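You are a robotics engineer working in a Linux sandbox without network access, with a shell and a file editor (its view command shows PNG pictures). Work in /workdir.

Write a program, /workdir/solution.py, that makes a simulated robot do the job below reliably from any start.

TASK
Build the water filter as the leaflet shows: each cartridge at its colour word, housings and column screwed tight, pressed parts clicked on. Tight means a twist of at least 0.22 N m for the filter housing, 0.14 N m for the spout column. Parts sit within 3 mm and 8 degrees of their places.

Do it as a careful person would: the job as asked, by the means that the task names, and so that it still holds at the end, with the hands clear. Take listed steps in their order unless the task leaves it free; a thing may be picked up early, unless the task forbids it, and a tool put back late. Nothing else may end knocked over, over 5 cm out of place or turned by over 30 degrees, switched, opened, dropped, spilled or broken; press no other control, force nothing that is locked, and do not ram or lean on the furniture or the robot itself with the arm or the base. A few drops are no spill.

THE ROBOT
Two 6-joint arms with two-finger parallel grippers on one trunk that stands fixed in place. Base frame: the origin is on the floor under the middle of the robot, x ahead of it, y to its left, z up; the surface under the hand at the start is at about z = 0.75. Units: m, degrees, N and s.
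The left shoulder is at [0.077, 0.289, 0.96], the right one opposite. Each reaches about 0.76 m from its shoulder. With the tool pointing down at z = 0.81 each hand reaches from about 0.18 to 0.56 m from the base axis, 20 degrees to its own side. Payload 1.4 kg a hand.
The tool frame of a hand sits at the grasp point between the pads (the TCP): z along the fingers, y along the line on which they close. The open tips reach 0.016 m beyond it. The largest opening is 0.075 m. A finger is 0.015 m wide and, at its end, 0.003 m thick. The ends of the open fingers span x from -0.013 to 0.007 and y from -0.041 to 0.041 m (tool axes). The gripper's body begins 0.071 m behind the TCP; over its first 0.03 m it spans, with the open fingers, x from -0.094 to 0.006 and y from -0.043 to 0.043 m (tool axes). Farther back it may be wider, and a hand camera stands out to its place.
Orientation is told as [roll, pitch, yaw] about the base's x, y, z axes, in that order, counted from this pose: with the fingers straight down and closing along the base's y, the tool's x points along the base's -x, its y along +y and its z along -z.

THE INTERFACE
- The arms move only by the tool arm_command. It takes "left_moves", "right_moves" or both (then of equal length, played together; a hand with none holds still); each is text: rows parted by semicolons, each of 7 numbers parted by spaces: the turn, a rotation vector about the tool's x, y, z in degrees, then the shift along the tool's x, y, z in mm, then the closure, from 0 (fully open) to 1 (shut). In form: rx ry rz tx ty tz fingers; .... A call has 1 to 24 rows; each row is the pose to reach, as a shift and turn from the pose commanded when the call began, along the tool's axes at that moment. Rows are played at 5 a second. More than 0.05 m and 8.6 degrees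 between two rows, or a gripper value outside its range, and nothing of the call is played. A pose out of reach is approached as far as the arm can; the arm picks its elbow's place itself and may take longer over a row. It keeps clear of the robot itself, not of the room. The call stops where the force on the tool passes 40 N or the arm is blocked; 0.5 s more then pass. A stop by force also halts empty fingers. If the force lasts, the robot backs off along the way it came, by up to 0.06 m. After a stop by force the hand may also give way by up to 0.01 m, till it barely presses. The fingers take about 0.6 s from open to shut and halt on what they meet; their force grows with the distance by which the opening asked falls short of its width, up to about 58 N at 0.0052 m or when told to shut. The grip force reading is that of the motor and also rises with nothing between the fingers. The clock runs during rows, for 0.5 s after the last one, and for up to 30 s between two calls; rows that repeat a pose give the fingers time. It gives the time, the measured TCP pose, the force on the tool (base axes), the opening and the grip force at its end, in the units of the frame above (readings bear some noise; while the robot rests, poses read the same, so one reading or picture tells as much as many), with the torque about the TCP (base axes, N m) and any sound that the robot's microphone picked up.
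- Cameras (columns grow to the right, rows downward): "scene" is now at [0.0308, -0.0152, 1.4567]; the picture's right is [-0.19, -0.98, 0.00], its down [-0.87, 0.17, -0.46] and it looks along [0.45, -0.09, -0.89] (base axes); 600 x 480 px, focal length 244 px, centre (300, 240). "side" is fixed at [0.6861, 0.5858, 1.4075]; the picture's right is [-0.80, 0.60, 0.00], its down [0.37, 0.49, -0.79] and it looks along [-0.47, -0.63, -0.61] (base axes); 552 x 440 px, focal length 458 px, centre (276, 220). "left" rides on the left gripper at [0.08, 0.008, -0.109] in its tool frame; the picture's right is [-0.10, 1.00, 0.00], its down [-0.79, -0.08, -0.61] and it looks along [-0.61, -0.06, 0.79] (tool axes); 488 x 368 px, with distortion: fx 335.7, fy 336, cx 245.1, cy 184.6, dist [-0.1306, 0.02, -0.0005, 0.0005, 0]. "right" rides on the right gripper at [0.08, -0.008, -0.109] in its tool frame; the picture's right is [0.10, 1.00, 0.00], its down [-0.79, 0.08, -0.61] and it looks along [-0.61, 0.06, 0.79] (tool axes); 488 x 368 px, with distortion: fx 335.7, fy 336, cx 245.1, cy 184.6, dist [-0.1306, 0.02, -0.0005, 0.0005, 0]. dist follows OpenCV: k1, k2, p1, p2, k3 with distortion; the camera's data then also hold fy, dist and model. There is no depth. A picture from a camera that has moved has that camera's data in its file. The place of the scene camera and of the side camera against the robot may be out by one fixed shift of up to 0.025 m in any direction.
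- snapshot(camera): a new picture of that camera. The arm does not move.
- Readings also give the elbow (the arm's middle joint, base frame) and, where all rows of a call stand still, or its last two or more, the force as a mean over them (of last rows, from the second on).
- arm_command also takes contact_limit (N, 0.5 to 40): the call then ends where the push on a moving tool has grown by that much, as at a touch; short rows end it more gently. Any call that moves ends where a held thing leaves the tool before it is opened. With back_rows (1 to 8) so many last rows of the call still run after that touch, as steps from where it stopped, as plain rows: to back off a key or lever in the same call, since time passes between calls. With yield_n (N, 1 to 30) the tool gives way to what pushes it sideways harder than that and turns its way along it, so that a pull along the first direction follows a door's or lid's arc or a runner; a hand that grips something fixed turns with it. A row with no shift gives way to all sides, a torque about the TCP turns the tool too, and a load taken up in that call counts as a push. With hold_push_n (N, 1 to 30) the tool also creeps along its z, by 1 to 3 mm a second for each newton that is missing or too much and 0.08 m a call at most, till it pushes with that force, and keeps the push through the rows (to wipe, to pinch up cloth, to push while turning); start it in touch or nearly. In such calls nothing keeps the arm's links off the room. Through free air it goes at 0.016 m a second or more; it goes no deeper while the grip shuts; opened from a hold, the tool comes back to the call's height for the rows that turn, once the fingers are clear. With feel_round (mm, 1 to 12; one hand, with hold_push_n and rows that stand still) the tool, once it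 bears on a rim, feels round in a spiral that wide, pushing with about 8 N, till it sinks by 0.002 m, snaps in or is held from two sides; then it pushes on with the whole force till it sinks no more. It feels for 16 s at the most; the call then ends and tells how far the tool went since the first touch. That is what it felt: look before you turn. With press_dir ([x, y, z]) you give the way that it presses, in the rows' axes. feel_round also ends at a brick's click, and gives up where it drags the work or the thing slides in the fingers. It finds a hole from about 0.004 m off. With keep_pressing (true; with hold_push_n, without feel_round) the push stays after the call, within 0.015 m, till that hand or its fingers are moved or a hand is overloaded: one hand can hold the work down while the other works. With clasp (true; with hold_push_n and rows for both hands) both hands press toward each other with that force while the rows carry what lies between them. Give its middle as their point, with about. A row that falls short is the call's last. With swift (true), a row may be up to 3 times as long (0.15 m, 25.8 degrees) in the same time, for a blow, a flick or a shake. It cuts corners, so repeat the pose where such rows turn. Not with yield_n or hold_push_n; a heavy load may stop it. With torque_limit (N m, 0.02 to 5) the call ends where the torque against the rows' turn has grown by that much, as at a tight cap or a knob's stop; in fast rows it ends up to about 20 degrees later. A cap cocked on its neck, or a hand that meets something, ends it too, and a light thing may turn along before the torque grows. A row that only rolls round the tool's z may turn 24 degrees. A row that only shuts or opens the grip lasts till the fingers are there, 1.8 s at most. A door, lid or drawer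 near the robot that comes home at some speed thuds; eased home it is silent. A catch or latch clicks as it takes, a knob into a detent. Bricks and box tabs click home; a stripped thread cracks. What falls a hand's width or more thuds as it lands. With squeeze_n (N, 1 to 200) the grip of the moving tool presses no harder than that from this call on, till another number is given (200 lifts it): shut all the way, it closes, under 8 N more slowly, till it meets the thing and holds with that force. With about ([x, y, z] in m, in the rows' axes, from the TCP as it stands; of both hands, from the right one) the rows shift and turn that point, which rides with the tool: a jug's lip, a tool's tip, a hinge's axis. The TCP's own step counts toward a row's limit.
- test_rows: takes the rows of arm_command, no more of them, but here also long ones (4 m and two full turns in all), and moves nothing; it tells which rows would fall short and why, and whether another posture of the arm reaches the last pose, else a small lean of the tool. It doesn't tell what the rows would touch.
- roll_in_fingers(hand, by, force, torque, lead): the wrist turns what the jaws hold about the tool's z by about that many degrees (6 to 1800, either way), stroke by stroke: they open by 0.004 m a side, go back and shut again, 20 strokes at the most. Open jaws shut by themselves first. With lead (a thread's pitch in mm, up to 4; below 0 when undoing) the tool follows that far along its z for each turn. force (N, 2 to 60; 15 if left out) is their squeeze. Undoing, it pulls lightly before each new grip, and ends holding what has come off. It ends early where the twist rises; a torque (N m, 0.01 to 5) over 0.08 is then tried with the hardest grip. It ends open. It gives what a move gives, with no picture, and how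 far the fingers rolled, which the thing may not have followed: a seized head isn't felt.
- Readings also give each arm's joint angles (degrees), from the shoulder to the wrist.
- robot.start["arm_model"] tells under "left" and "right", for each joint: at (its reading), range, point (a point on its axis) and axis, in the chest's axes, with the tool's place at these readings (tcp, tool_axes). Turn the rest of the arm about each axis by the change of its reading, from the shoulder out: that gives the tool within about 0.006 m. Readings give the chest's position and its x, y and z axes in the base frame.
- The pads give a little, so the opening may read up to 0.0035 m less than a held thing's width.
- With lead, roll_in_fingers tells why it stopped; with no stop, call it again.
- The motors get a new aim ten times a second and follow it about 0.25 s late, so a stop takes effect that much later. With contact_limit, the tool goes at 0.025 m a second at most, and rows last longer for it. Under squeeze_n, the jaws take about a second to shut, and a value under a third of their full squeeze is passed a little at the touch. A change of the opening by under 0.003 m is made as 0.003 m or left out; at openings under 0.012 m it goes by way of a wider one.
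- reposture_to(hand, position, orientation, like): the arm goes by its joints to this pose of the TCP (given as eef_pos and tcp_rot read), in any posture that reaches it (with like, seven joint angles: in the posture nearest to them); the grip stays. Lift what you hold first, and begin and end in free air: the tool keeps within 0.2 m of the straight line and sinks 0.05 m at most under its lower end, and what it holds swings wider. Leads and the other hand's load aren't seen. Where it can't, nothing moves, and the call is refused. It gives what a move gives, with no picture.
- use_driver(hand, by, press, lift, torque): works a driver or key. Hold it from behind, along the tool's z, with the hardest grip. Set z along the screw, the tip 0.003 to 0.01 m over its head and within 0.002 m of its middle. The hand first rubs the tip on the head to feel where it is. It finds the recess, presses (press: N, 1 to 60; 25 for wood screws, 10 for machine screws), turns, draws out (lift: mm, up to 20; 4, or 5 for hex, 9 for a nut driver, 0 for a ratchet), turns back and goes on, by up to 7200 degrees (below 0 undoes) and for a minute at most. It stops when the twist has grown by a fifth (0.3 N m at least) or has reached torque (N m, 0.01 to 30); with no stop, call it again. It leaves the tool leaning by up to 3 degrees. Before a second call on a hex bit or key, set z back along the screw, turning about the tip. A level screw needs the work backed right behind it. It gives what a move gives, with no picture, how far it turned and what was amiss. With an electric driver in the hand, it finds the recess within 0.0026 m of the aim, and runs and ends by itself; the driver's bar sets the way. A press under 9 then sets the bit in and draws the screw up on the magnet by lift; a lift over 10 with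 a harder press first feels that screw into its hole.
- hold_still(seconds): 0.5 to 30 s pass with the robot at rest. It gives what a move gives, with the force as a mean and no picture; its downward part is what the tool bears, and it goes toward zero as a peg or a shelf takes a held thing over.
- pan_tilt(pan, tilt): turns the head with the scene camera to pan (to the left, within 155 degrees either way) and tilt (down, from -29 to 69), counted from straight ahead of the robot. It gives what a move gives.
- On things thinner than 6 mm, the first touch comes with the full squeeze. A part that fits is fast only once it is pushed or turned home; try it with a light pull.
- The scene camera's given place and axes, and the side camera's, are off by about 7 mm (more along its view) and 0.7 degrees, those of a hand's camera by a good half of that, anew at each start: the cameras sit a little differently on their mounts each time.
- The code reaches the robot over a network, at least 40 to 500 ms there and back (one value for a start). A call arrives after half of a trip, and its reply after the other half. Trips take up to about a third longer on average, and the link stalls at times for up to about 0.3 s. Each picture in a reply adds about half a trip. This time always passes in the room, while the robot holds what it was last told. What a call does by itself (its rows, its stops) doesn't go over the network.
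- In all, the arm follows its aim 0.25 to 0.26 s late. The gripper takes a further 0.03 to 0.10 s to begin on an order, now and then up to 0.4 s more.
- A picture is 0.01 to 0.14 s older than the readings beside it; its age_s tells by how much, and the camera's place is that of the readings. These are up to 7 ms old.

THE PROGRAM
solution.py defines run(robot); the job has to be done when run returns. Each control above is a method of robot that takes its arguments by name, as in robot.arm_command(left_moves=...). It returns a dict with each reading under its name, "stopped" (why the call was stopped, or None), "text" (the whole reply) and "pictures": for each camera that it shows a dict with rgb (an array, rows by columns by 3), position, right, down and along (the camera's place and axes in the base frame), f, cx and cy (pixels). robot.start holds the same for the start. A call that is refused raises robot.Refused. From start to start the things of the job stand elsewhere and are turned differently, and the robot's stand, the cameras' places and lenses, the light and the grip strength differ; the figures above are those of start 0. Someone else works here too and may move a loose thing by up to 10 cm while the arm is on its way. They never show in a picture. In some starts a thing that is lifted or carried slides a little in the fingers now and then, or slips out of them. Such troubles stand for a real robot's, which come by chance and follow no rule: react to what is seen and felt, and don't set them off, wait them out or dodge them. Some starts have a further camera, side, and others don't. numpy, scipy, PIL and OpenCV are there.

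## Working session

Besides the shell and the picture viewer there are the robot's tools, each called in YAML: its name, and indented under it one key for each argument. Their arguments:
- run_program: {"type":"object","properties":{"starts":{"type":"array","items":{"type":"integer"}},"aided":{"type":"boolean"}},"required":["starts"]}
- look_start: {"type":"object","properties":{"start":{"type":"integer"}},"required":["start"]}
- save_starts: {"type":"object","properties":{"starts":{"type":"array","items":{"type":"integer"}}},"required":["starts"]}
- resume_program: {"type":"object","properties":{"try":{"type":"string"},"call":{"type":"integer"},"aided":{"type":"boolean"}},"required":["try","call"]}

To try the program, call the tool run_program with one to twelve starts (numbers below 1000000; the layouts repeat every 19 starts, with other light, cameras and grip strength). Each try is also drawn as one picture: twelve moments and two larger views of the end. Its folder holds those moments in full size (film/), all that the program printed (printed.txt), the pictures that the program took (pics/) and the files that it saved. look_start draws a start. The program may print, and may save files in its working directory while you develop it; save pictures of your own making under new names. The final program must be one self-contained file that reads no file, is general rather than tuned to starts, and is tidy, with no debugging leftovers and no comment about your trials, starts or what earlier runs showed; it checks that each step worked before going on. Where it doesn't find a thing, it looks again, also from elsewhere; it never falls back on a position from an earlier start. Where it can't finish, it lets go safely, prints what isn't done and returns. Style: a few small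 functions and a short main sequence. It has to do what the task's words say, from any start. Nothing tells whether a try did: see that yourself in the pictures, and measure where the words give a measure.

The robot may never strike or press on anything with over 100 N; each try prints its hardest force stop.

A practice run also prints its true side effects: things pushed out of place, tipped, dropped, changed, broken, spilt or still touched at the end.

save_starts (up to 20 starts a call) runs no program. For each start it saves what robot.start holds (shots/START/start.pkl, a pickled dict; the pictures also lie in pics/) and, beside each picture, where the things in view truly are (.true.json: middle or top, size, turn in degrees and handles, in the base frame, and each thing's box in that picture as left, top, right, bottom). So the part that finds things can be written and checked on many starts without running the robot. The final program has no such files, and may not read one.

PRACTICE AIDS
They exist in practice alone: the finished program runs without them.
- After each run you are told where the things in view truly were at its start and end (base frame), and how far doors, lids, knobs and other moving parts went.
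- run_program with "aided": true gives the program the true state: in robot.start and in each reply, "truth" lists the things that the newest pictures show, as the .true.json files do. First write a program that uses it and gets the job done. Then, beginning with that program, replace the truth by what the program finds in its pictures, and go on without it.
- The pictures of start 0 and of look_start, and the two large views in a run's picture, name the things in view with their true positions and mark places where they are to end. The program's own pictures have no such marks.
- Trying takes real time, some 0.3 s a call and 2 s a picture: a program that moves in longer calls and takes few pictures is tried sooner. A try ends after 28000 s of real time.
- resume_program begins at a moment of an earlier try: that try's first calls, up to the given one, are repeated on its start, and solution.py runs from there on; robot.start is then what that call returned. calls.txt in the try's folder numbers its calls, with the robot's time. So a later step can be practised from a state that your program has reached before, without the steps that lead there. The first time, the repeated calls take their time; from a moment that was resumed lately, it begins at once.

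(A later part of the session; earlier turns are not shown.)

```bash
cd /workdir && ls && wc -l src/*.py && cat b.sh && cat t48.py && cat t47.py
```

```text
__pycache__
b.sh
ba.pkl
ba.py
ba2.pkl
ba2.py
blob.py
calls.py
cm.pkl
core0.py
cov.py
cov2.py
cov3.py
dev.py
ed.py
em.py
em2.py
em3.py
exp.py
fi.py
fr.py
fs.py
k2.py
kfit.py
kin.py
lay.py
mkwords.py
mos.py
off.py
old
p2.py
p3.py
pics
prof.py
reach.py
runs
sf.py
sf2.py
shots
solution.py
src
src_v1
src_v2
src_v3
src_v4
src_v5
src_v6
st.py
st.sh
start0
t1.py
t10.py
t11.py
t12.py
t13.py
t14.py
t15.py
t16.py
t17.py
t18.py
t19.py
t2.py
t20.py
t21.py
t22.py
t23.py
t24.py
t25.py
t26.py
t27.py
t28.py
t29.py
t3.py
t30.py
t31.py
t32.py
t33.py
t34.py
t35.py
t36.py
t37.py
t38.py
t39.py
t4.py
t40.py
t41.py
t42.py
t43.py
t44.py
t45.py
t46.py
t47.py
t48.py
t5.py
t6.py
t7.py
t8.py
t9.py
tri.py
trunkB.pkl
trunkC.pkl
trunkD.pkl
v
vis.py
x1.py
x2.py
   152 src/a_geometry.py
    26 src/b_words.py
     1 src/blob.py
   169 src/c_view.py
   144 src/d_rig.py
    69 src/dev.py
   225 src/e_hand.py
   148 src/f_shapes.py
   119 src/g_find.py
   278 src/h_bench.py
   141 src/i_plan.py
   437 src/j_skills.py
    43 src/k_job.py
  1952 total
#!/bin/bash
cd /workdir; cat src/[a-z]_*.py src/dev.py "$@" > solution.py; python3 -m py_compile solution.py
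from t47 import *
def make(r=4.0,top=88.5,reach=63,R1=21,R2=13,end=62):
    line=arc(R1,top-R1,R1,180,90,7)+[(x,0,top) for x in np.linspace(R1,reach-R2,8)[1:-1]]+arc(reach-R2,top-R2,R2,90,0,8)+[(reach,0,z) for z in np.linspace(top-R2,end,6)[1:]]
    return Shape([(0,27,9.6,MIRROR),(27,29.5,7,PALE),(29.5,62,r,MIRROR)],[(line,r,MIRROR)])
def sharp(view,shape,T,o=None):
    o=o or shape.outline(carry(inv(T),view.pose[:3,3]))
    (px,seen),n=view.sight(o[0],T),view.normals(o,T)
    prof=sample(view.rgb,px[:,None]+np.arange(-4.5,4.6,.75)[:,None]*n[:,None])
    g=norm(prof[:,2:]-prof[:,:-2],axis=2)/(prof.mean((1,2))[:,None]+15)
    s=np.clip((g[:,4:7].max(1)-g[:,[0,1,-2,-1]].mean(1))/.1,0,1)
    return s[seen].sum()/(seen.sum()+3)
def curve(v,sh,T,angles,f=sharp):
    fr=sh.front();return np.array([max(f(v,fr,swivelled(T,rad(a))@frame(p=(0,y,0))) for y in(-.0005,0,.0005)) for a in angles])
if __name__=='__main__':
    V=list(items('spout'));A=np.arange(-12,12.1,1);sh=make()
    for v in V:
        v.T=max((fit(v,sh.core,v.T,spread((1,1,.1),(2,2,2)),frame(p=s)@v.T) for s in grid(3,.003)),key=lambda f:f[1])[0]
        c=curve(v,sh,v.T,A);d=norm(v.pose[:3,3]-v.T[:3,3])
        print(v.run[-3:],v.n,'d%.2f'%d,'best %3d %.2f'%(A[c.argmax()],c.max()),'next %.2f'%c[abs(A-A[c.argmax()])>3].max(),''.join('%d'%min(9,x*12) for x in c),'%.2f'%agreement(v,sh.front(),v.T)[1])
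from t34 import *
import off
off.say=say=lambda *a:None;off.fitted=fitted=lambda *a:None
def items(kind):
  for run in RUNS:
    byaw=None
    for l in load(run):
        if l[0]!='snap': continue
        d=l[3];b=[t for t in d['truth'] if t['name']=='filter base'];byaw=b[0]['yaw'] if b else byaw
        f=[f for f in d.get('fits',[]) if f[0]==kind];t=[t for t in d['truth'] if kind in t['name'] and 'column' not in t['name']]
        if not f or f[0][3]<.3: continue
        v=mkview(l);v.pose=f[0][4];T0=f[0][2];b=benchof(v);thing=min((t for t in b.things if t.kind==kind),key=lambda t:norm(t.pose()-T0))
        yaw=rad(t[0]['yaw']-90-byaw)+d['x'][50] if t else heading(T0)
        v.run=run;v.T=swivelled(T0,yaw-heading(T0));v.b=b;v.thing=thing;b.mask(v,v.T,thing.shape);yield v
if __name__=='__main__':
    V=list(items('spout'));ims=[]
    sh=PARTS['spout'].shape
    for run in('028_start102','028_start117'):
      W=views(run,range(0,90));T=[v for v in V if v.run==run][0].T
      W=sorted([w for w in W if w.sight(carry(T,[[.03,0,.07],[0,0,0],[.06,0,.07]]))[1].all()],key=lambda w:norm(w.pose[:3,3]-T[:3,3]))[:3]
      for v in W:
        v.mask();T1=T
        T1=max((fit(v,sh,T,spread(1,4),frame(p=s)@T) for s in grid(3,.004)),key=lambda f:f[1])[0]
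        o=v.project(sh.outline(carry(inv(T1),v.pose[:3,3]))[0],T1)
        m=o.mean(0);h=80;x0,y0=int(np.clip(m[0]-h,0,488-2*h)),int(np.clip(m[1]-h,0,368-2*h))
        ims.append(label(show(v.raw,None,3,box=(x0,y0,x0+2*h,y0+2*h),gain=230/np.percentile(v.raw,97),pts=[(o,(255,0,255))])[::-1,::-1],f'{run[-3:]}#{v.n}'))
    tile(ims,'v/a.png',3)
```

```bash
cd /workdir && cat src/f_shapes.py src/g_find.py
```

```text
# ---------------------------------------------------------------- the parts' shapes

# Two chroma figures and their tolerance; how red, green and blue change on leaving the colour (0: any way);
# and the brightness, against the bright parts of a picture, at which a pixel surely hasn't and surely has it.
Colour = namedtuple('Colour', 'red green tolerance cue shade', defaults=((0, 0, 0), (-1, 0)))
BLUE = Colour(-.14, -.23, .13, (1.1, 0, -.7))
ORANGE = Colour(.3, .14, .11, (-1, 1, 0))
RED = Colour(.5, 0, .2, (-1, 1, 0))
GREEN = Colour(-.27, .19, .16, (1.3, -1.3, 0))
BLACK = Colour(0, -.02, .12, (.58, .58, .58), (.45, .3))
WHITE = Colour(.01, .02, .08, shade=(.27, .4))
PALE = Colour(0, 0, .08, shade=(.12, .25))
MIRROR = Colour(0, 0, 9)
CLEAR = None


class Shape:
    """Upright drums (bottom, top, radius, colour) and tubes (centre line, radius, colour), in millimetres.
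    The uppermost drum may have a bevel, and the last tube a dark bore at its end."""

    def __init__(self, drums=(), tubes=(), bevel=0, bore=0):
        self.bore = bore * MM
        self.bevels = np.r_[np.zeros(len(drums))[1:], bevel * MM]
        self.drums = [(low * MM, high * MM, radius * MM, colour) for low, high, radius, colour in drums]
        self.tubes = [(np.array(line) * MM, radius * MM, colour) for line, radius, colour in tubes]
        pieces = [(np.vstack([circle(UP * z, radius, 0, 12)[0] for z in (low, high)]), colour) for low, high, radius, colour in self.drums]
        pieces += [(np.vstack([line[k:k + 4] + way * radius for way in (*np.eye(3), *-np.eye(3))]), colour)
                   for line, radius, colour in self.tubes for k in range(0, len(line) - 1, 3)]
        self.corners = np.vstack([corners for corners, _ in pieces])
        self.bodies = [corners for corners, colour in pieces if colour is not CLEAR]
        self.height, self.hidden = self.corners[:, 2].max(), -1
        self.keyed, self.tall = bool(drums and tubes), self.height > 40 * MM
        self.core = Shape(drums) if self.keyed else self
        self.radius = norm(self.core.corners[:, :2], axis=1).max()

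    def sunk(self, depth):
        """The same shape, of which nothing shows below this height."""
        shape = copy.copy(self)
        shape.hidden = depth
        return shape

    def front(self):
        """The same shape, of which only the nozzle or hook shows."""
        shape = copy.copy(self)
        shape.drums = [(*drum[:3], CLEAR) for drum in self.drums]
        return shape

    def visible(self, points, eye):
        rays = points[:, None] + unit(eye - points)[:, None] * np.geomspace(MM, .12, 24)[:, None]
        away, z = np.hypot(rays[..., 0], rays[..., 1]), rays[..., 2]
        hits = [(z > low - 1e-5) & (z < high + 1e-5) & (away < np.minimum(radius, radius - bevel + high - z) - MM / 10)
                for (low, high, radius, _), bevel in zip(self.drums, self.bevels)]
        for line, radius, _ in self.tubes * self.keyed:
            ahead = np.linspace(line[:-1], line[1:], 4).reshape(-1, 3) - points[:, None]
            along = (ahead * unit(eye - points)[:, None]).sum(2)
            hits.append((along > 4 * radius) & ((ahead ** 2).sum(2) - along ** 2 < radius ** 2))
        return (points[:, 2] > self.hidden) & ~np.hstack([np.zeros((len(points), 1), bool), *hits]).any(1)

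    def blocks(self, T):
        """The room that the shape takes at the pose T."""
        rods = [(UP * low, UP * high, radius) for low, high, radius, _ in self.drums]
        rods += [(line[0], line[-1] * [1, 1, 0] + UP * line[:, 2].max(), radius) for line, radius, _ in self.tubes]
        rods = rods if self.drums else [(UP * self.height, UP * self.height, self.radius)]
        return [block(*carry(T, [a, b]), radius, radius * norm(np.cross(T[:3, :3] @ unit(b - a), UP))) for a, b, radius in rods]

    def outline(self, eye):
        """The edges that show from the point eye."""
        lines, tubes = [], list(self.tubes)
        for k, ((low, high, radius, colour), bevel) in enumerate(zip(self.drums, self.bevels)):
            if colour is CLEAR:
                continue
            count = 24 if radius > 8 * MM else 12
            points, along, out, cue = circle(UP * high, radius - bevel, colour.cue, count)
            far = (out @ eye < 0)[:, None]
            points += far * (((eye - points) * (out + UP)).sum(1, keepdims=True) > 0) * (out - UP) * bevel
            covered = k + 1 < len(self.drums) and self.drums[k + 1][2] > radius - MM
            lines.append((points, along, np.tile(UP, (count, 1)), cue) if covered else (points, along, out, cue * far * steep(eye, high)))
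            if k == 0 or any(colour.cue):
                lines.append(circle(UP * low, radius, colour.cue, count))
            if high - low > 7 * MM:
                count = 3 + int((high - low) / (12 * MM))
                tubes.append((np.linspace(low + 2 * MM, high - 2 * MM, count)[:, None] * UP, radius, colour))
        for line, radius, colour in tubes:
            along, toward = unit(np.gradient(line, axis=0)), eye - line
            toward -= along * (toward * along).sum(1, keepdims=True)
            for side in (-1, 1):
                out = unit(side * np.cross(along, unit(toward)) + toward * radius / (toward ** 2).sum(1, keepdims=True))
                lines.append((line + out * radius, along, out, np.ones((len(line), 3)) * colour.cue))
        outline = join(lines)
        shown = self.visible(outline[0], eye)
        outline = tuple(column[shown] for column in outline)
        if self.bore and unit(eye - self.tubes[-1][0][-1])[0] > .3:
            points, along, out, cue = circle(0, self.bore, BRIGHTER, 12)
            outline = join([outline, (points[:, ::-1] + self.tubes[-1][0][-1], along[:, ::-1], out[:, ::-1], cue)])
        return outline

    def skin(self, eye):
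        """Points on the faces that show from the point eye, by colour."""
        facing = np.arctan2(eye[1], eye[0]) + np.array([-.6, 0, .6])
        facing = np.c_[np.cos(facing), np.sin(facing), np.zeros(3)]
        patches = [(line + unit(eye - line) * radius, colour) for line, radius, colour in self.tubes]
        for low, high, radius, colour in self.drums:
            wall = [facing * radius + UP * (low + (high - low) * t) for t in (.3, .7)] * int(high - low > 7 * MM)
            top = [circle(UP * (high + MM / 50), radius * .65, 0, 6)[0]] * int(steep(eye, high) or not wall)
            patches.append((np.vstack(wall + top), colour))
        skins = {colour: np.vstack([points for points, other in patches if other == colour]) for _, colour in patches}
        skins = [(points[self.visible(points, eye)], colour) for colour, points in skins.items() if colour not in (CLEAR, MIRROR)]
        return [skin for skin in skins if len(skin[0])]


def steep(eye, height):
    """Whether a glossy level face at this height shows the eye its own colour rather than its surroundings."""
    return eye[2] - height > .55 * norm(eye[:2])


def arc(x, z, radius, start, end, count):
    return [(x + radius * np.cos(a), 0, z + radius * np.sin(a)) for a in rad(np.linspace(start, end, count))]


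def cartridge(colour):
    return Shape([(0, 94, 19.1, colour), (94, 100, 19.3, PALE), (100, 108.3, 6, PALE)], bevel=.4)


# How many there are; the levels for the fingertips; the squeeze; how far it goes into what takes it, and how high over
# the deck it then sits; and for a part with a front, the headings that the hand may have against it and how far it
# leans forward on its peg.
Part = namedtuple('Part', 'shape count levels squeeze entry seat turns lean', defaults=(0, (0,), 0))
WALL = 25.8
PARTS = {
    'housing': Part(Shape([(0, 13.2, 27.4, BLUE), (13.2, 115.4, 26.5, CLEAR), (115.4, 133, 16.8, BLUE)], bevel=2), 3, (69, 118), 35, 10, 4),
    'orange cartridge': Part(cartridge(ORANGE), 1, (50, 66, 82), 30, 19),
    'black cartridge': Part(cartridge(BLACK), 1, (50, 66, 82), 30, 19),
    'white cartridge': Part(cartridge(WHITE), 1, (50, 66, 82), 30, 19),
    'cap': Part(Shape([(0, 14, 11.8, BLUE)], bevel=1.2), 3, (4,), 40, 8, 100),
    'knob': Part(Shape([(0, 18.9, 13.2, GREEN)], bevel=2.2), 1, (5, 8), 50, 9.5),
    'limiter': Part(Shape([(0, 19.4, 6.2, RED)], bevel=.8), 1, (10,), 20, 11.2),
    'seal': Part(Shape(tubes=[([(x, z, 2) for x, _, z in arc(0, 0, WALL, 0, 350, 36)], 2.15, BLACK)]), 3, (0,), 8, 5, 14, (0, 180)),
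    'column': Part(Shape([(0, 54.6, 14.8, MIRROR), (54.6, 60, 9.5, PALE), (60, 72.8, 5.3, PALE)], bevel=.4), 1, (34, 42), 30, 11.2),
    'elbow': Part(Shape([(0, 34, 14.5, PALE), (34, 37, 12, PALE)],
                        [([(x, 0, 29) for x in xs], radius, PALE) for xs, radius in (((16, 18), 5.6), ((22, 23.5, 25), 4.9), ((27, 27.9), 4.1))],
                        bore=2.5),
                  1, (14, 22), 50, 11.2, 0, (180, 170, 190, 160, 200, 150, 210, 0, 15, -15)),
    'strainer': Part(Shape([(0, 19.3, 6.5, PALE)], bevel=.2), 1, (10,), 20, 11.2),
    'spout': Part(Shape([(0, 27, 9.6, MIRROR), (27, 29.5, 7, PALE), (29.5, 62, 4.2, MIRROR)],
                        [(arc(21, 67.5, 21, 180, 90, 5) + [(31, 0, 88.5), (40, 0, 88.5)] + arc(50, 75.5, 13, 90, 0, 4)
                          + [(63, 0, 70), (63, 0, 65)], 4.2, MIRROR)]), 1, (46,), 50, 13, 60, (180, 0), 3.3),
}

# ---------------------------------------------------------------- finding shapes in pictures

def likeness(view, colour):
    """How well each pixel has this colour, from 0 to 255. The dark grey fingers give the white balance."""
    if colour not in view.maps:
        fingers = np.zeros(view.grey.shape, np.uint8)
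        for piece in view.gripper[[1, 4]]:
            cv2.fillConvexPoly(fingers, cv2.convexHull(piece.round().astype(np.int32)), 1)
        grey = view.rgb[(fingers > 0) & (view.grey < np.percentile(view.grey[fingers > 0], 70))].mean(0) + 3
        r, g, b = np.moveaxis(view.rgb * grey.mean() / grey, 2, 0)
        total = r + g + b
        red, green, shade = (r - g) / (total + 12), (g - b) / (total + 12), total / np.percentile(total[::3, ::3], 90)
        like = np.exp(-((red - colour.red) ** 2 + (green - colour.green) ** 2) ** 2 / colour.tolerance ** 4)
        view.maps[colour] = np.uint8(255 * like * np.clip((shade - colour.shade[0]) / (colour.shade[1] - colour.shade[0]), 0, 1))
    return view.maps[colour]


def edge_maps(view):
    """For eight directions, one below the other: how surely an edge across that direction runs by each pixel."""
    if 'edges' not in view.maps:
        rgb = cv2.GaussianBlur(view.rgb, (0, 0), .7)
        gx, gy = (cv2.Sobel(rgb, -1, *d) / 8 / (rgb.mean(2, keepdims=True) + 15) for d in ((1, 0), (0, 1)))
        across = [norm(gx * np.cos(a) + gy * np.sin(a), axis=2) for a in np.arange(8, dtype=np.float32) * np.pi / 8]
        maps = [np.clip((across[k] - 1.5 * across[k - 4] - .005) / .04, 0, 1) for k in range(8)]
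        view.maps['edges'] = cv2.dilate(np.uint8(255 * np.vstack(maps)), np.ones((3, 3)))
    return view.maps['edges']


def colour_score(view, shape, T, shifts):
    """For each shift of the pose T, how well the worst of the shape's colours suits the picture, outside the hand's shadow."""
    scores = [np.ones(len(shifts))]
    for points, colour in shape.skin(carry(inv(T), view.pose[:3, 3])):
        pixels, seen = view.sight(points, T, shifts)
        seen &= (carry(T, points) - view.tool[:3, 3]) @ view.tool[:3, 2] + (shifts @ view.tool[:3, 2])[:, None] > -20 * MM
        scores.append(((sample(likeness(view, colour), pixels) * seen).sum(1) / 255 + .4) / (seen.sum(1) + .5))
    return np.min(scores, 0)


def edge_score(view, shape, T, shifts):
    """For each shift of the pose T, how much of the shape's outline is there and how much of it is in sight."""
    outline = shape.outline(carry(inv(T), view.pose[:3, 3]))
    way = (np.arctan2(*view.normals(outline, T).T[::-1]) * 8 / np.pi).round() % 8
    pixels, seen = view.sight(outline[0], T, shifts)
    pixels[..., 1] += way * len(view.grey)
    return (sample(edge_maps(view), pixels) * seen).sum(1) / 255 / (seen.sum(1) + 3), seen.mean(1)


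def weight(view, T):
    """How much a view tells of a thing at the pose T."""
    return min(1, (.3 / norm(view.pose[:3, 3] - T[:3, 3])) ** 2)


def grid(cells, step):
    line = (np.arange(cells) - (cells - 1) / 2) * step
    return np.array([(x, y, 0) for x in line for y in line])


def scan(views, shape, T, tiles, cells=30, step=3 * MM):
    """How well the shape suits all the views at each place of a grid of tiles round the pose T: places and scores."""
    shifts = grid(cells, step)
    middles = (np.moveaxis(np.indices((*tiles, 1)), 0, -1)[:, :, 0] - np.subtract((*tiles, 1), 1) / 2) * cells * step
    total, weights = np.zeros((2, tiles[0] * cells, tiles[1] * cells))
    for view in views:
        score, share = np.zeros((2, *total.shape))
        for i, j in np.ndindex(*tiles):
            at, tile = frame(p=middles[i, j]) @ T, np.s_[i * cells:(i + 1) * cells, j * cells:(j + 1) * cells]
            seen = view.sight(UP[None] * shape.height / 2, at, shifts)[1][:, 0] if weight(view, at) > .3 else [0]
            if np.mean(seen) > .1:
                suits = colour_score(view, shape, at, shifts)
                edges, seen = edge_score(view, shape, at, shifts) if (suits * seen).max() > .3 else (0, seen)
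                score[tile], share[tile] = np.reshape([suits * edges, seen ** 2 * weight(view, at)], (2, cells, cells))
        total += cv2.dilate(score, np.ones((3, 3))) * share
        weights += share
    score = cv2.GaussianBlur(total / (weights + .5), (0, 0), .7)
    places = (middles[:, None, :, None] + shifts.reshape(cells, 1, cells, 3)).reshape(*total.shape, 3)
    return T[:3, 3] + places, score - cv2.GaussianBlur(score, (0, 0), 24 * MM / step)


def best_heading(views, shape, T):
    """The pose T, turned so that the shape's nozzle or hook suits the views best."""
    def suits(T):
        found = [(edge_score(view, shape, T, grid(5, 1.5 * MM)), weight(view, T)) for view in views]
        return sum((edges * seen).max() * share for (edges, seen), share in found)

    return max((T @ flat(0, 0, 0, rad(degrees)) for degrees in range(0, 360, 6)), key=suits)


def agreement(view, shape, T, level=False):
    """How well a shape's edges, or its level ones alone, are met in a picture, and how much of them is in sight."""
    lines = shape.outline(carry(inv(T), view.pose[:3, 3]))
    pixels, normals, contrast = view.edges(lines, T, 3)
    seen = np.isfinite(contrast)
    if level:
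        seen &= abs((normals * unit(view.project(lines[0] + UP * MM, T) - view.project(lines[0], T))).sum(1)) > .6
    misses = ((view.project(lines[0], T) - pixels) * normals).sum(1)
    edges = np.minimum(contrast / .12, 1) * np.exp(-(misses / (.8 + .1 / norm(view.pose[:3, 3] - T[:3, 3]))) ** 2)
    return edges[seen].sum() / (seen.sum() + 3), seen.mean()


def fit(view, shape, T, doubt, guess):
    """Fits a shape, expected at the pose T, to a picture. Gives the pose, how well it suits and how much is in sight."""
    def match(T, reach):
        return edge_matches(view, shape.outline(carry(inv(T), view.pose[:3, 3])), T, reach)

    T = T @ twist(adjust(view, T, doubt, match, (8, 4, 2), guess)[0])
    edges, seen = agreement(view, shape, T)
    return T, edges * colour_score(view, shape, T, grid(1, 0))[0], seen


def fit_front(view, shape, T, doubt, guess):
    """Fits a shape as fit does, at the heading near the guess's with which its nozzle or hook is met best."""
    def fitted_at(angle):
        return fit(view, shape, swivelled(T, angle + heading(guess) - heading(T)), doubt, swivelled(guess, angle))

    fits = [fitted_at(angle) for angle in rad(range(-24, 25, 3))]
    fronts = [agreement(view, shape.front(), found[0])[0] for found in fits]
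    scores = np.convolve(np.add(fronts, [found[1] for found in fits]), (.2, .6, .2), 'same')
    return fits[scores.argmax() if np.ptp(scores[1:-1]) > .12 else len(fits) // 2]
```

```bash
cd /workdir && cat src/h_bench.py src/i_plan.py
```

```text
# ---------------------------------------------------------------- what stands on the table

BOX = np.array(list(itertools.product((-125, 125), (-63, 63), (0, 30)))) * MM
TRAY = TABLE + 3.7 * MM
SEEN = .2
# Places (x, y to the hand's own side), pitch and yaw from which a hand sees its half of the table.
SURVEY = ((.44, .05, 20, -90), (.34, .05, 10, -60), (.28, .15, 20, 60), (.28, .25, 20, 60), (.44, .25, 20, 90), (.52, .22, 35, 10),
          (.5, .38, 35, 0), (.34, .35, 20, 90), (.28, .35, 20, -60), (.24, .45, 10, -30), (.46, .46, 25, -45), (.24, .25, -5, 0))
# Pitches, and swings away from the arm's own heading, from which a hand looks at a point.
LOOKS = ((10, 0), (30, 0), (10, 50), (40, 30), (5, -50), (20, -35), (25, 60), (45, -25), (50, 0), (35, -50),
         (-10, 25), (0, 90), (0, -90), (-20, -30), (-25, 0))


def world():
    return np.eye(4)


def apart(A, B):
    return norm(A[:2, 3] - B[:2, 3])


def backdrop(x, y):
    """The room behind the work that the hands keep out of: for the leaflet's sloping stand and for all that is farther back."""
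    slope = [block((x + .17 + .04 * k, y - .14, TABLE), (x + .17 + .04 * k, y - .5, TABLE), .05, .022 * (k + 1)) for k in range(6)]
    return slope + [block((x + .44, -1, TABLE), (x + .44, 1, TABLE), .2, .5)]


class Thing:
    """A part, at its pose in the frame of what carries it: the table, the base or a hand."""

    def __init__(self, kind, T):
        self.kind, self.part, self.shape = kind, PARTS[kind], PARTS[kind].shape
        self.carrier, self.local, self.mounted, self.failed, self.turned = world, T, False, [], 0

    def put(self, T, carrier=None):
        self.carrier = carrier or self.carrier
        self.local = inv(self.carrier()) @ T

    def pose(self):
        return self.carrier() @ self.local

    def top(self):
        return self.pose()[2, 3] + self.shape.height

    def under(self, T, shape):
        """Whether this thing stands under or inside that shape at the pose T."""
        return apart(self.pose(), T) < 15 * MM and self.top() < T[2, 3] + shape.height


class Bench:
    """The hands, the base and the parts: where they are, and how to see them and get by them."""

    def __init__(self, robot):
        self.rig, self.things, self.vacant, self.phantoms, self.backdrop = Rig(), [], [], [], []
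        self.hands = [Hand(robot, self.rig, side) for side in ('right', 'left')]

    def on_base(self, points):
        return (abs(carry(inv(self.rig.base()), points)[..., :2]) < BOX[-1, :2]).all(-1)

    def base_blocks(self):
        base = self.rig.base()
        deck = [block(*carry(base, [(x * MM, y * MM, DECK) for x in (-108, 108)]), 21 * MM) for y in (-42, 0, 42)]
        collars = [block(*carry(base, [hole, hole + UP * collar(hole)[0]]), collar(hole)[2], 3 * MM) for hole in HOLES]
        return deck + collars + [block(*carry(base, [PIN, PIN]), 4 * MM, 10 * MM)]

    def obstacles(self, hand):
        if not self.things:
            return [block(UP * .89, UP * .89, 2)] + self.backdrop
        blocks = [one for thing in self.things if thing is not hand.load for one in thing.shape.blocks(thing.pose())]
        return blocks + self.base_blocks() + self.backdrop + [block(UP * .762, UP * .762, 2)]

    def move(self, hand, goal):
        """Takes a hand to the goal by the lowest route that keeps clear of everything, with the other out of the way."""
        for other in self.hands:
            if other is not hand and norm(other.pose()[:3, 3] - other.parking[:3, 3]) > .05:
                other.go(*self.route(other, other.parking))
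        hand.go(*self.route(hand, goal))

    def route(self, hand, goal):
        start, balls, blocks = hand.pose(), hand.balls(), self.obstacles(hand)

        def margin(goals):
            poses = [start] + hand.path(goals)
            gaps = np.array([clearance(T, balls, blocks) for T in poses])
            way = np.cumsum([0, *norm(np.diff([carry(T, balls[::9, :3])[:, :2] for T in poses], axis=0), axis=2).max(1)])
            spare = [(gaps - np.minimum(np.minimum(gaps[0] + slope * way, gaps[-1] + slope * (way[-1] - way)), most)).min() + 3 * MM
                     for slope, most in ((.3, 22 * MM), (1.5, 45 * MM))]
            wide = spare[1] / 8 if hand.load and hand.load.shape.tall else 0
            return min(spare[0], wide) - sum(not hand.reaches(T) for T in poses[1:-1]) * 4 * MM

        def via(T, z):
            return hand.nearest(raised(T, z - T[2, 3])) if z > T[2, 3] + 5 * MM else None

        best = margin([goal]), [goal]
        for z in np.arange(min(start[2, 3], goal[2, 3]) + .02, 1.1, .02):
            if best[0] < 0:
                goals = [T for T in (via(start, z), via(goal, z), goal) if T is not None]
                best = max(best, (margin(goals), goals), key=lambda route: route[0])
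        if best[0] < -4*MM: say('   ROUTE margin %.1f'%(best[0]*1000), [T[:3,3] for T in best[1]])
        return best[1]

    def mask(self, view, T=None, shape=None):
        """Tells a view what may hide this shape at the pose T or, with none, what may hide the base."""
        others = [thing for thing in self.things if thing.kind != 'seal'
                  and (T is None or not thing.under(raised(T, 9 * MM), shape))]
        beside_base = T is not None and T[2, 3] < TABLE + DECK - 9 * MM
        bodies = [carry(thing.pose(), body) for thing in others for body in thing.shape.bodies]
        view.mask(bodies + [carry(self.rig.base(), BOX)] * int(beside_base))

    def measure(self, view, thing, doubt, shifts=(), hidden=-1):
        """Fits a thing to a view from where it should be, and from the likeliest of these shifts away from there.
        Gives its pose and how well that suits."""
        T, shape = thing.pose(), thing.shape.sunk(hidden)
        self.mask(view, T, shape)
        starts = [T]
        if len(shifts):
            scores = colour_score(view, shape, T, shifts) * edge_score(view, shape, T, shifts)[0]
            for _ in range(3):
                starts.append(frame(p=shifts[scores.argmax()]) @ T)
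                scores[norm(shifts - shifts[scores.argmax()], axis=1) < 5 * MM] = 0
        if not shape.drums:
            starts = starts[:2] + [T @ twist([np.cos(a) / 6, np.sin(a) / 6, 0, 0, 0, 0]) for T in starts[:2] for a in range(6)]
        T, quality, seen = max((fit(view, shape, thing.pose(), doubt, guess) for guess in starts), key=lambda found: found[1])
        if shape.keyed:
            T, quality, seen = fit_front(view, shape, thing.pose(), doubt, T)
        fitted(view, thing, T, quality, seen)
        return T, quality * min(seen / (.25 if len(shifts) else .1), 1)

    def see_base(self, view):
        """Fits the base: freely where its print shows that it has been pushed, else close to where it was."""
        rig, base, state = self.rig, self.rig.base(), copy.deepcopy((self.rig.x, self.rig.P))
        self.mask(view)
        rig.loosen_base(8, 4)
        seen = rig.see_base(view, (12, 5, 3, 2), base) and differ(base, rig.base(), 3, 1.2)
        if not seen:
            rig.x, rig.P = state
            view.pose = rig.camera(view.hand)
            rig.loosen_base(1, .4)
            seen = rig.see_base(view)
        say('    base',seen,deg(inv(base)@self.rig.base())[2:5])
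        return seen

    def vantages(self, hand, point):
        """Poses from which the hand's camera sees this point, as low as is safe."""
        middle = point + unit((hand.root[:3, 3] - point) * [1, 1, 0]) * min(.04, max(point[0] - .25, 0))
        balls, blocks = hand.balls(), self.obstacles(hand)
        for pitch, swing in LOOKS:
            R = tool(middle, pitch, hand.azimuth(middle) + swing * hand.outward)[:3, :3]
            eye, ray = R @ [.08, 0, -.109], R @ [-.35, 0, .937]
            poses = (frame(R, middle - eye + ray * (height + eye[2]) / ray[2]) for height in (.12, .15, .18, .21, .24))
            poses = (T for T in poses if not behind_trunk(T[:3, 3] + eye, point - [.025, 0, .015]) and hand.reaches(T)
                     and clearance(T, balls, blocks) > 15 * MM)
            yield from itertools.islice(poses, 1)

    def find_base(self, hand):
        """Looks for the base, first where it was last seen."""
        spots = [np.array([x, y, TABLE + DECK]) for x, y in ((.47, -.09), (.36, -.05), (.55, -.1), (.45, .1), (.45, -.25))]
        spots = [self.rig.base()[:3, 3] + UP * DECK] * 3 * self.rig.found + spots * 2
        for count in range(12):
            poses = list(self.vantages(hand, spots.pop(0)))
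            if not poses:
                continue
            self.move(hand, poses[count % min(len(poses), 3)])
            view = hand.look()
            if self.things and self.see_base(view):
                return
            if self.things and count == 2:
                self.rig.loosen_base(60, 15)
            if not self.things or count >= 2:
                found, likeliest = self.rig.find_base(view)
                say('  find_base', hand.side, found, likeliest[:2,3], hand.aligned)
                if found:
                    return
                spots.insert(count % 2, likeliest[:3, 3] + UP * DECK)
        raise Mishap('the base was not found')

    def calibrate(self, hand):
        """Learns the errors of an arm by looking at the base from several sides."""
        self.find_base(hand)
        good = 0
        for T in list(self.vantages(hand, self.rig.base()[:3, 3] + UP * DECK)) * 2:
            if good < 5:
                self.move(hand, T)
                pre=inv(hand.pose())@self.rig.base()
                good += self.rig.see_base(hand.look(), (10, 4, 2))
                say('  cal',good,hand.aligned,deg(pre@inv(inv(hand.pose())@self.rig.base())))
        if good < 3:
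            raise Mishap('the base was not seen well enough')

    def survey(self, hand, jitter=0):
        """Views of the hand's half of the table."""
        views, hand.opening = [], 0
        for x, y, pitch, yaw in SURVEY:
            T = tool((x, y * hand.outward, .96), pitch, yaw * hand.outward + jitter)
            if hand.reaches(T) and clearance(T, hand.balls(), self.obstacles(hand)) > 15 * MM:
                self.move(hand, T)
                views.append(hand.look())
                if not self.things:
                    self.rig.see_base(views[-1])
        return views

    def take_stock(self):
        """Finds the base, calibrates both arms on it and finds the parts."""
        views = []
        self.rig.forget()
        for hand in self.hands:
            hand.aligned, hand.opening = False, OPEN
            self.calibrate(hand)
            self.backdrop = backdrop(*self.rig.base()[:2, 3])
            views += self.survey(hand)
        self.rig.pin(lambda x: x[48:])
        for kind in PARTS:
            self.detect(views, kind)

    def detect(self, views, kind, middle=(.47, 0), tiles=(8, 15), leniency=1):
        """Adds the things of this kind that the views show and that are missing."""
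        shape, count = PARTS[kind].shape, PARTS[kind].count
        bodies = [carry(thing.pose(), thing.shape.corners) for thing in self.things] + [carry(self.rig.base(), BOX)]
        for view in views:
            view.pose = self.rig.tool(view.hand.side, view.q) @ self.rig.mount(view.hand)
            view.mask(bodies)
        places, scores = scan(views, shape.core, flat(*middle, TRAY if shape.drums else TRAY + 5 * MM), tiles)
        scores[self.on_base(places)] = 0
        for phantom in self.phantoms:
            scores[norm(places[..., :2] - phantom.pose()[:2, 3], axis=2) < 15 * MM] *= .6 if phantom.kind == kind else 1
        least = .14 if kind in ('housing', 'orange cartridge', 'cap', 'knob', 'limiter') else .26
        while sum(thing.kind == kind for thing in self.things) < count:
            for thing in self.things:
                room = max(thing.shape.radius + shape.radius - 8 * MM, 15 * MM)
                scores[norm(places[..., :2] - thing.pose()[:2, 3], axis=2) < room] = 0
            if scores.max() < least * leniency:
                say('  MISSING', kind, '%.2f'%scores.max(), places.reshape(-1, 3)[scores.argmax()]*1000)
                break
            T = flat(*places.reshape(-1, 3)[scores.argmax()])
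            if shape.keyed:
                T = best_heading([view for view in views if view.sight(UP[None] * .02, T)[1][0]], shape, T)
            self.things.append(Thing(kind, T))
            self.things[-1].failed = [pose for phantom in self.phantoms if phantom.kind == kind for pose in phantom.failed]
            say('  found', kind, '%.2f'%scores.max(), (T[:3,3]*1000).round(), round(np.degrees(heading(T))))

    def loose(self, kind):
        """The things of this kind that are yet to be mounted. With none at hand it looks for them, ever more widely."""
        def found():
            return [thing for thing in self.things if thing.kind == kind and not thing.mounted]

        lost = [phantom.pose() for phantom in self.phantoms if phantom.kind == kind][-1:]
        for T in lost * (sum(thing.kind == kind for thing in self.things) < PARTS[kind].count):
            self.detect(self.look_round(T[:3, 3]), kind, T[:2, 3], (4, 4))
        for jitter, leniency in (15, .9), (-15, .6):
            if not found():
                self.detect([view for hand in self.hands for view in self.survey(hand, jitter)], kind, leniency=leniency)
        if not found():
            raise Unfinished(f'no {kind} was found')
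        return found()

    def nearer(self, point):
        return min(self.hands, key=lambda hand: norm(point - hand.root[:3, 3]))

    def look_round(self, point):
        """Views of the table round a point."""
        hand = self.nearer(point)
        views, hand.opening = [], 0
        for k, shift in enumerate(((0, 0, 0), (.06, .06, 0), (.06, -.06, 0), (-.05, -.06, 0), (-.05, .06, 0))):
            poses = list(self.vantages(hand, np.array([*point[:2], TABLE + DECK]) + shift))
            if poses:
                self.move(hand, poses[k % len(poses)])
                views.append(hand.look())
        return views

    def lose(self, thing):
        """Forgets a thing that is not where it should be."""
        thing.put(thing.pose(), world)
        self.things.remove(thing)
        self.phantoms.append(thing)
        for hand in self.hands:
            hand.load = None if hand.load is thing else hand.load


# ---------------------------------------------------------------- choosing how to hold a part

# The tool's pose in the part's frame, the height of the fingertips there, the part's width, and what speaks against it.
Grip = namedtuple('Grip', 'frame level width cost')
Plan = namedtuple('Plan', 'cost hand grip poses')
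PITCHES = -27, -20, -10, 0, 10, 20, 27, 34, 41, 48, 55, 62
ROOM = 17 * MM


def pitch_cost(pitch):
    return ((pitch - 18) / 20) ** 2


def wall_grip(radius, level, pitch, turn, cost=0):
    """A grip on the wall of a ring, at the ring's +y side."""
    side = 1 if abs(turn) < 90 else -1
    T = flat(0, 0, 0, rad(turn)) @ tool((0, side * radius * MM, level * MM), pitch) @ frame(p=(-pitch / 7 * MM, 0, -16 * MM))
    return Grip(T, level * MM, 4.3 * MM, pitch_cost(pitch) + cost)


@functools.cache
def grips(kind):
    part, found = PARTS[kind], []
    for (rank, level), pitch, turn in itertools.product(enumerate(part.levels), PITCHES, part.turns):
        if kind == 'seal':
            found.append(wall_grip(WALL, level, pitch, turn))
            continue
        height = level + 6 * np.cos(rad(pitch)) + 6.5 * abs(np.sin(rad(pitch)))
        width = 2 * next(radius for _, high, radius, _ in part.shape.drums if high > level * MM)
        cost = pitch_cost(pitch) + rank * (4 if kind == 'housing' else 1) + (np.sin(rad(turn)) / .35) ** 2
        found.append(Grip(tool(UP * height * MM, pitch, turn) @ frame(p=(0, 0, -10 * MM)), level * MM, width, cost))
    return found


class Site:
    """A pose at which a thing is gripped or let go, and what stands round it. The hand has to reach it from above,
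    with the thing at least as high as rise, turned by each of the swings and pushing with this force. A round thing
    may have any heading. Seals lie on rails that run from front to back, and the fingers have to miss those."""

    def __init__(self, bench, thing, T, rise=0, swings=(0,), force=0, keyed=False):
        self.thing, self.T, self.rise, self.swings, self.force, self.known = thing, T, rise, swings, force, {}
        self.keyed = keyed or thing.shape.keyed
        self.on_rails = thing.kind == 'seal' and not bench.on_base(T[:3, 3])
        others = [other for other in bench.things if other is not thing and not other.under(T, thing.shape)]
        self.beside = [one for other in others for one in other.shape.blocks(other.pose())] + bench.backdrop
        self.below = [block(UP * TABLE, UP * TRAY, 2)]
        (self.below if bench.on_base(T[:3, 3]) else self.beside).extend(bench.base_blocks())

    def cost(self, hand, grip, T):
        low = T @ grip.frame
        high = raised(low, max(self.rise, clear_of(self.thing, grip)))
        q, width = [hand.joints(low), hand.joints(high)], min(grip.width + ROOM, OPEN)
        room = min(hand.room(one, width) for one in np.linspace(*q, 4)) / MM
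        if room <= 0 or low[1, 3] * hand.outward < -.25:
            return np.inf
        balls, q = gripper_balls(round(width, 3)), np.degrees(q)
        gap = min(clearance(low, balls, self.beside), clearance(low, balls[54:], self.below)) / MM
        limit = np.minimum(q - np.degrees(LOW), np.degrees(HIGH) - q).min()
        failed = sum(np.exp(-(norm(low - pose) / .3) ** 2 - (apart(low, pose) / .03) ** 2) for pose in self.thing.failed)
        sight = np.linspace([*carry(high, hand.mount[:3, 3]), 0], [*T[:3, 3] + UP * self.thing.shape.height / 2, 8 * MM], 6)
        hidden = 2.5 if behind_trunk(sight[0, :3], T[:3, 3] - [self.thing.shape.radius, 0, 0]) else min(-clearance(world(), sight, self.beside) / (8 * MM), 1.5)
        rails = self.on_rails * 4 * (abs(low[1, 1]) - .3)
        weak = 5 * (self.force > 0 and hand.room(hand.pressing(low, inv(grip.frame), self.force), grip.width) <= 0)
        faults = ((15 - gap) / 4, 7 - gap, (10 - room) / 4, (-41 - q[0, 2]) / 5, (8 - limit) / 3, abs(q[0, 4]) / 50, abs(q[0, 5]) / 80,
                  hidden, weak, rails)
        return (np.maximum(faults, 0) ** 2).sum() + 8 * failed if gap > 0 else np.inf

    def turned(self, grip, yaw):
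        """The thing's pose with which the tool has this heading."""
        return self.T @ flat(0, 0, 0, rad(yaw + 90) - np.arctan2(*(self.T @ grip.frame)[1::-1, 1]))

    def best(self, hand, grip):
        """The least cost of this grip here, and the thing's pose for it."""
        if (hand, id(grip)) not in self.known:
            yaws = hand.azimuth(self.T[:3, 3]) + np.arange(-90, 91, 15)
            poses = [self.T] if self.keyed else [self.turned(grip, yaw) for yaw in yaws]
            costs = np.array([self.cost(hand, grip, T) for T in poses] + [np.inf] * len(self.swings))
            costs = np.max([np.roll(costs, k) for k in self.swings], 0)
            self.known[hand, id(grip)] = costs.min(), poses[costs.argmin()]
        return self.known[hand, id(grip)]


def clear_of(thing, grip):
    """How far the hand has to rise for its fingers to be well clear of the thing."""
    return thing.shape.height - grip.level + 20 * MM


def plan(bench, choices, *sites):
    """The hand and the grip that serve best at all these sites."""
    best = Plan(np.inf, None, None, None)
    for grip, hand in itertools.product(sorted(choices, key=lambda grip: grip.cost), bench.hands):
        cost, poses = grip.cost, []
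        for site in sites:
            if cost < best.cost:
                more, T = site.best(hand, grip)
                cost, poses = cost + more, poses + [T]
        if cost < best.cost:
            best = Plan(cost, hand, grip, poses)
    return best


def plan_transfer(bench, thing, target):
    """The best plan to take a thing to the target or, where no one grip will do, to a free spot on the way.
    Also tells which of these it is."""
    source, choices = Site(bench, thing, thing.pose()), grips(thing.kind)
    best = plan(bench, choices, source, target)
    total, direct = best.cost, True
    for T in free_spots(bench, thing):
        if total > 14 and apart(T, thing.pose()) > 30 * MM and thing.kind != 'spout':
            spot = Site(bench, thing, T)
            first = plan(bench, choices, source, spot)
            cost = first.cost + 6 + (plan(bench, choices, spot, target).cost if first.cost + 6 < total else 0)
            if cost < total:
                best, total, direct = first, cost, False
    return total, best, direct


def free_spots(bench, thing):
    """Poses at which a thing can be stood: where others stood before, and on the base's deck."""
    points = bench.vacant + [carry(bench.rig.base(), (x * MM, -38 * MM, DECK)) for x in (-90, 0, 75)]
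    blocks = [one for other in bench.things if other is not thing for one in other.shape.blocks(other.pose())]
    foot, blocks = np.array([[0, 0, 0, thing.shape.radius]]), blocks + bench.base_blocks()[3:]
    return [flat(*point, rad(degrees)) for point in points if clearance(frame(p=point), foot, blocks) > 3 * MM
            for degrees in range(0, 360, 45 if thing.shape.keyed else 360)]


def plan_strokes(bench, thing):
    """The hand, the grip, the thing's pose at the start and the angle of the longest stroke that turns it."""
    site, best = Site(bench, thing, thing.pose()), (-np.inf,)
    for hand, grip in itertools.product(bench.hands, grips(thing.kind)):
        poses = [site.turned(grip, hand.azimuth(site.T[:3, 3]) + yaw) for yaw in range(90, -91, -10)]
        costs = [site.cost(hand, grip, T) for T in poses]
        for first, last in itertools.combinations(range(len(poses)), 2):
            worth = 6 * np.log(min(last - first, 14)) - max(costs[first:last + 1]) / 2 - grip.cost / 4 + grip.level / (10 * MM)
            if worth > best[0] and last - first <= 14:
                best = worth, hand, grip, poses[first], 10 * (last - first)
    if len(best) == 1:
        raise Mishap(f'there is no room to turn the {thing.kind}')
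    return best[1:]
```

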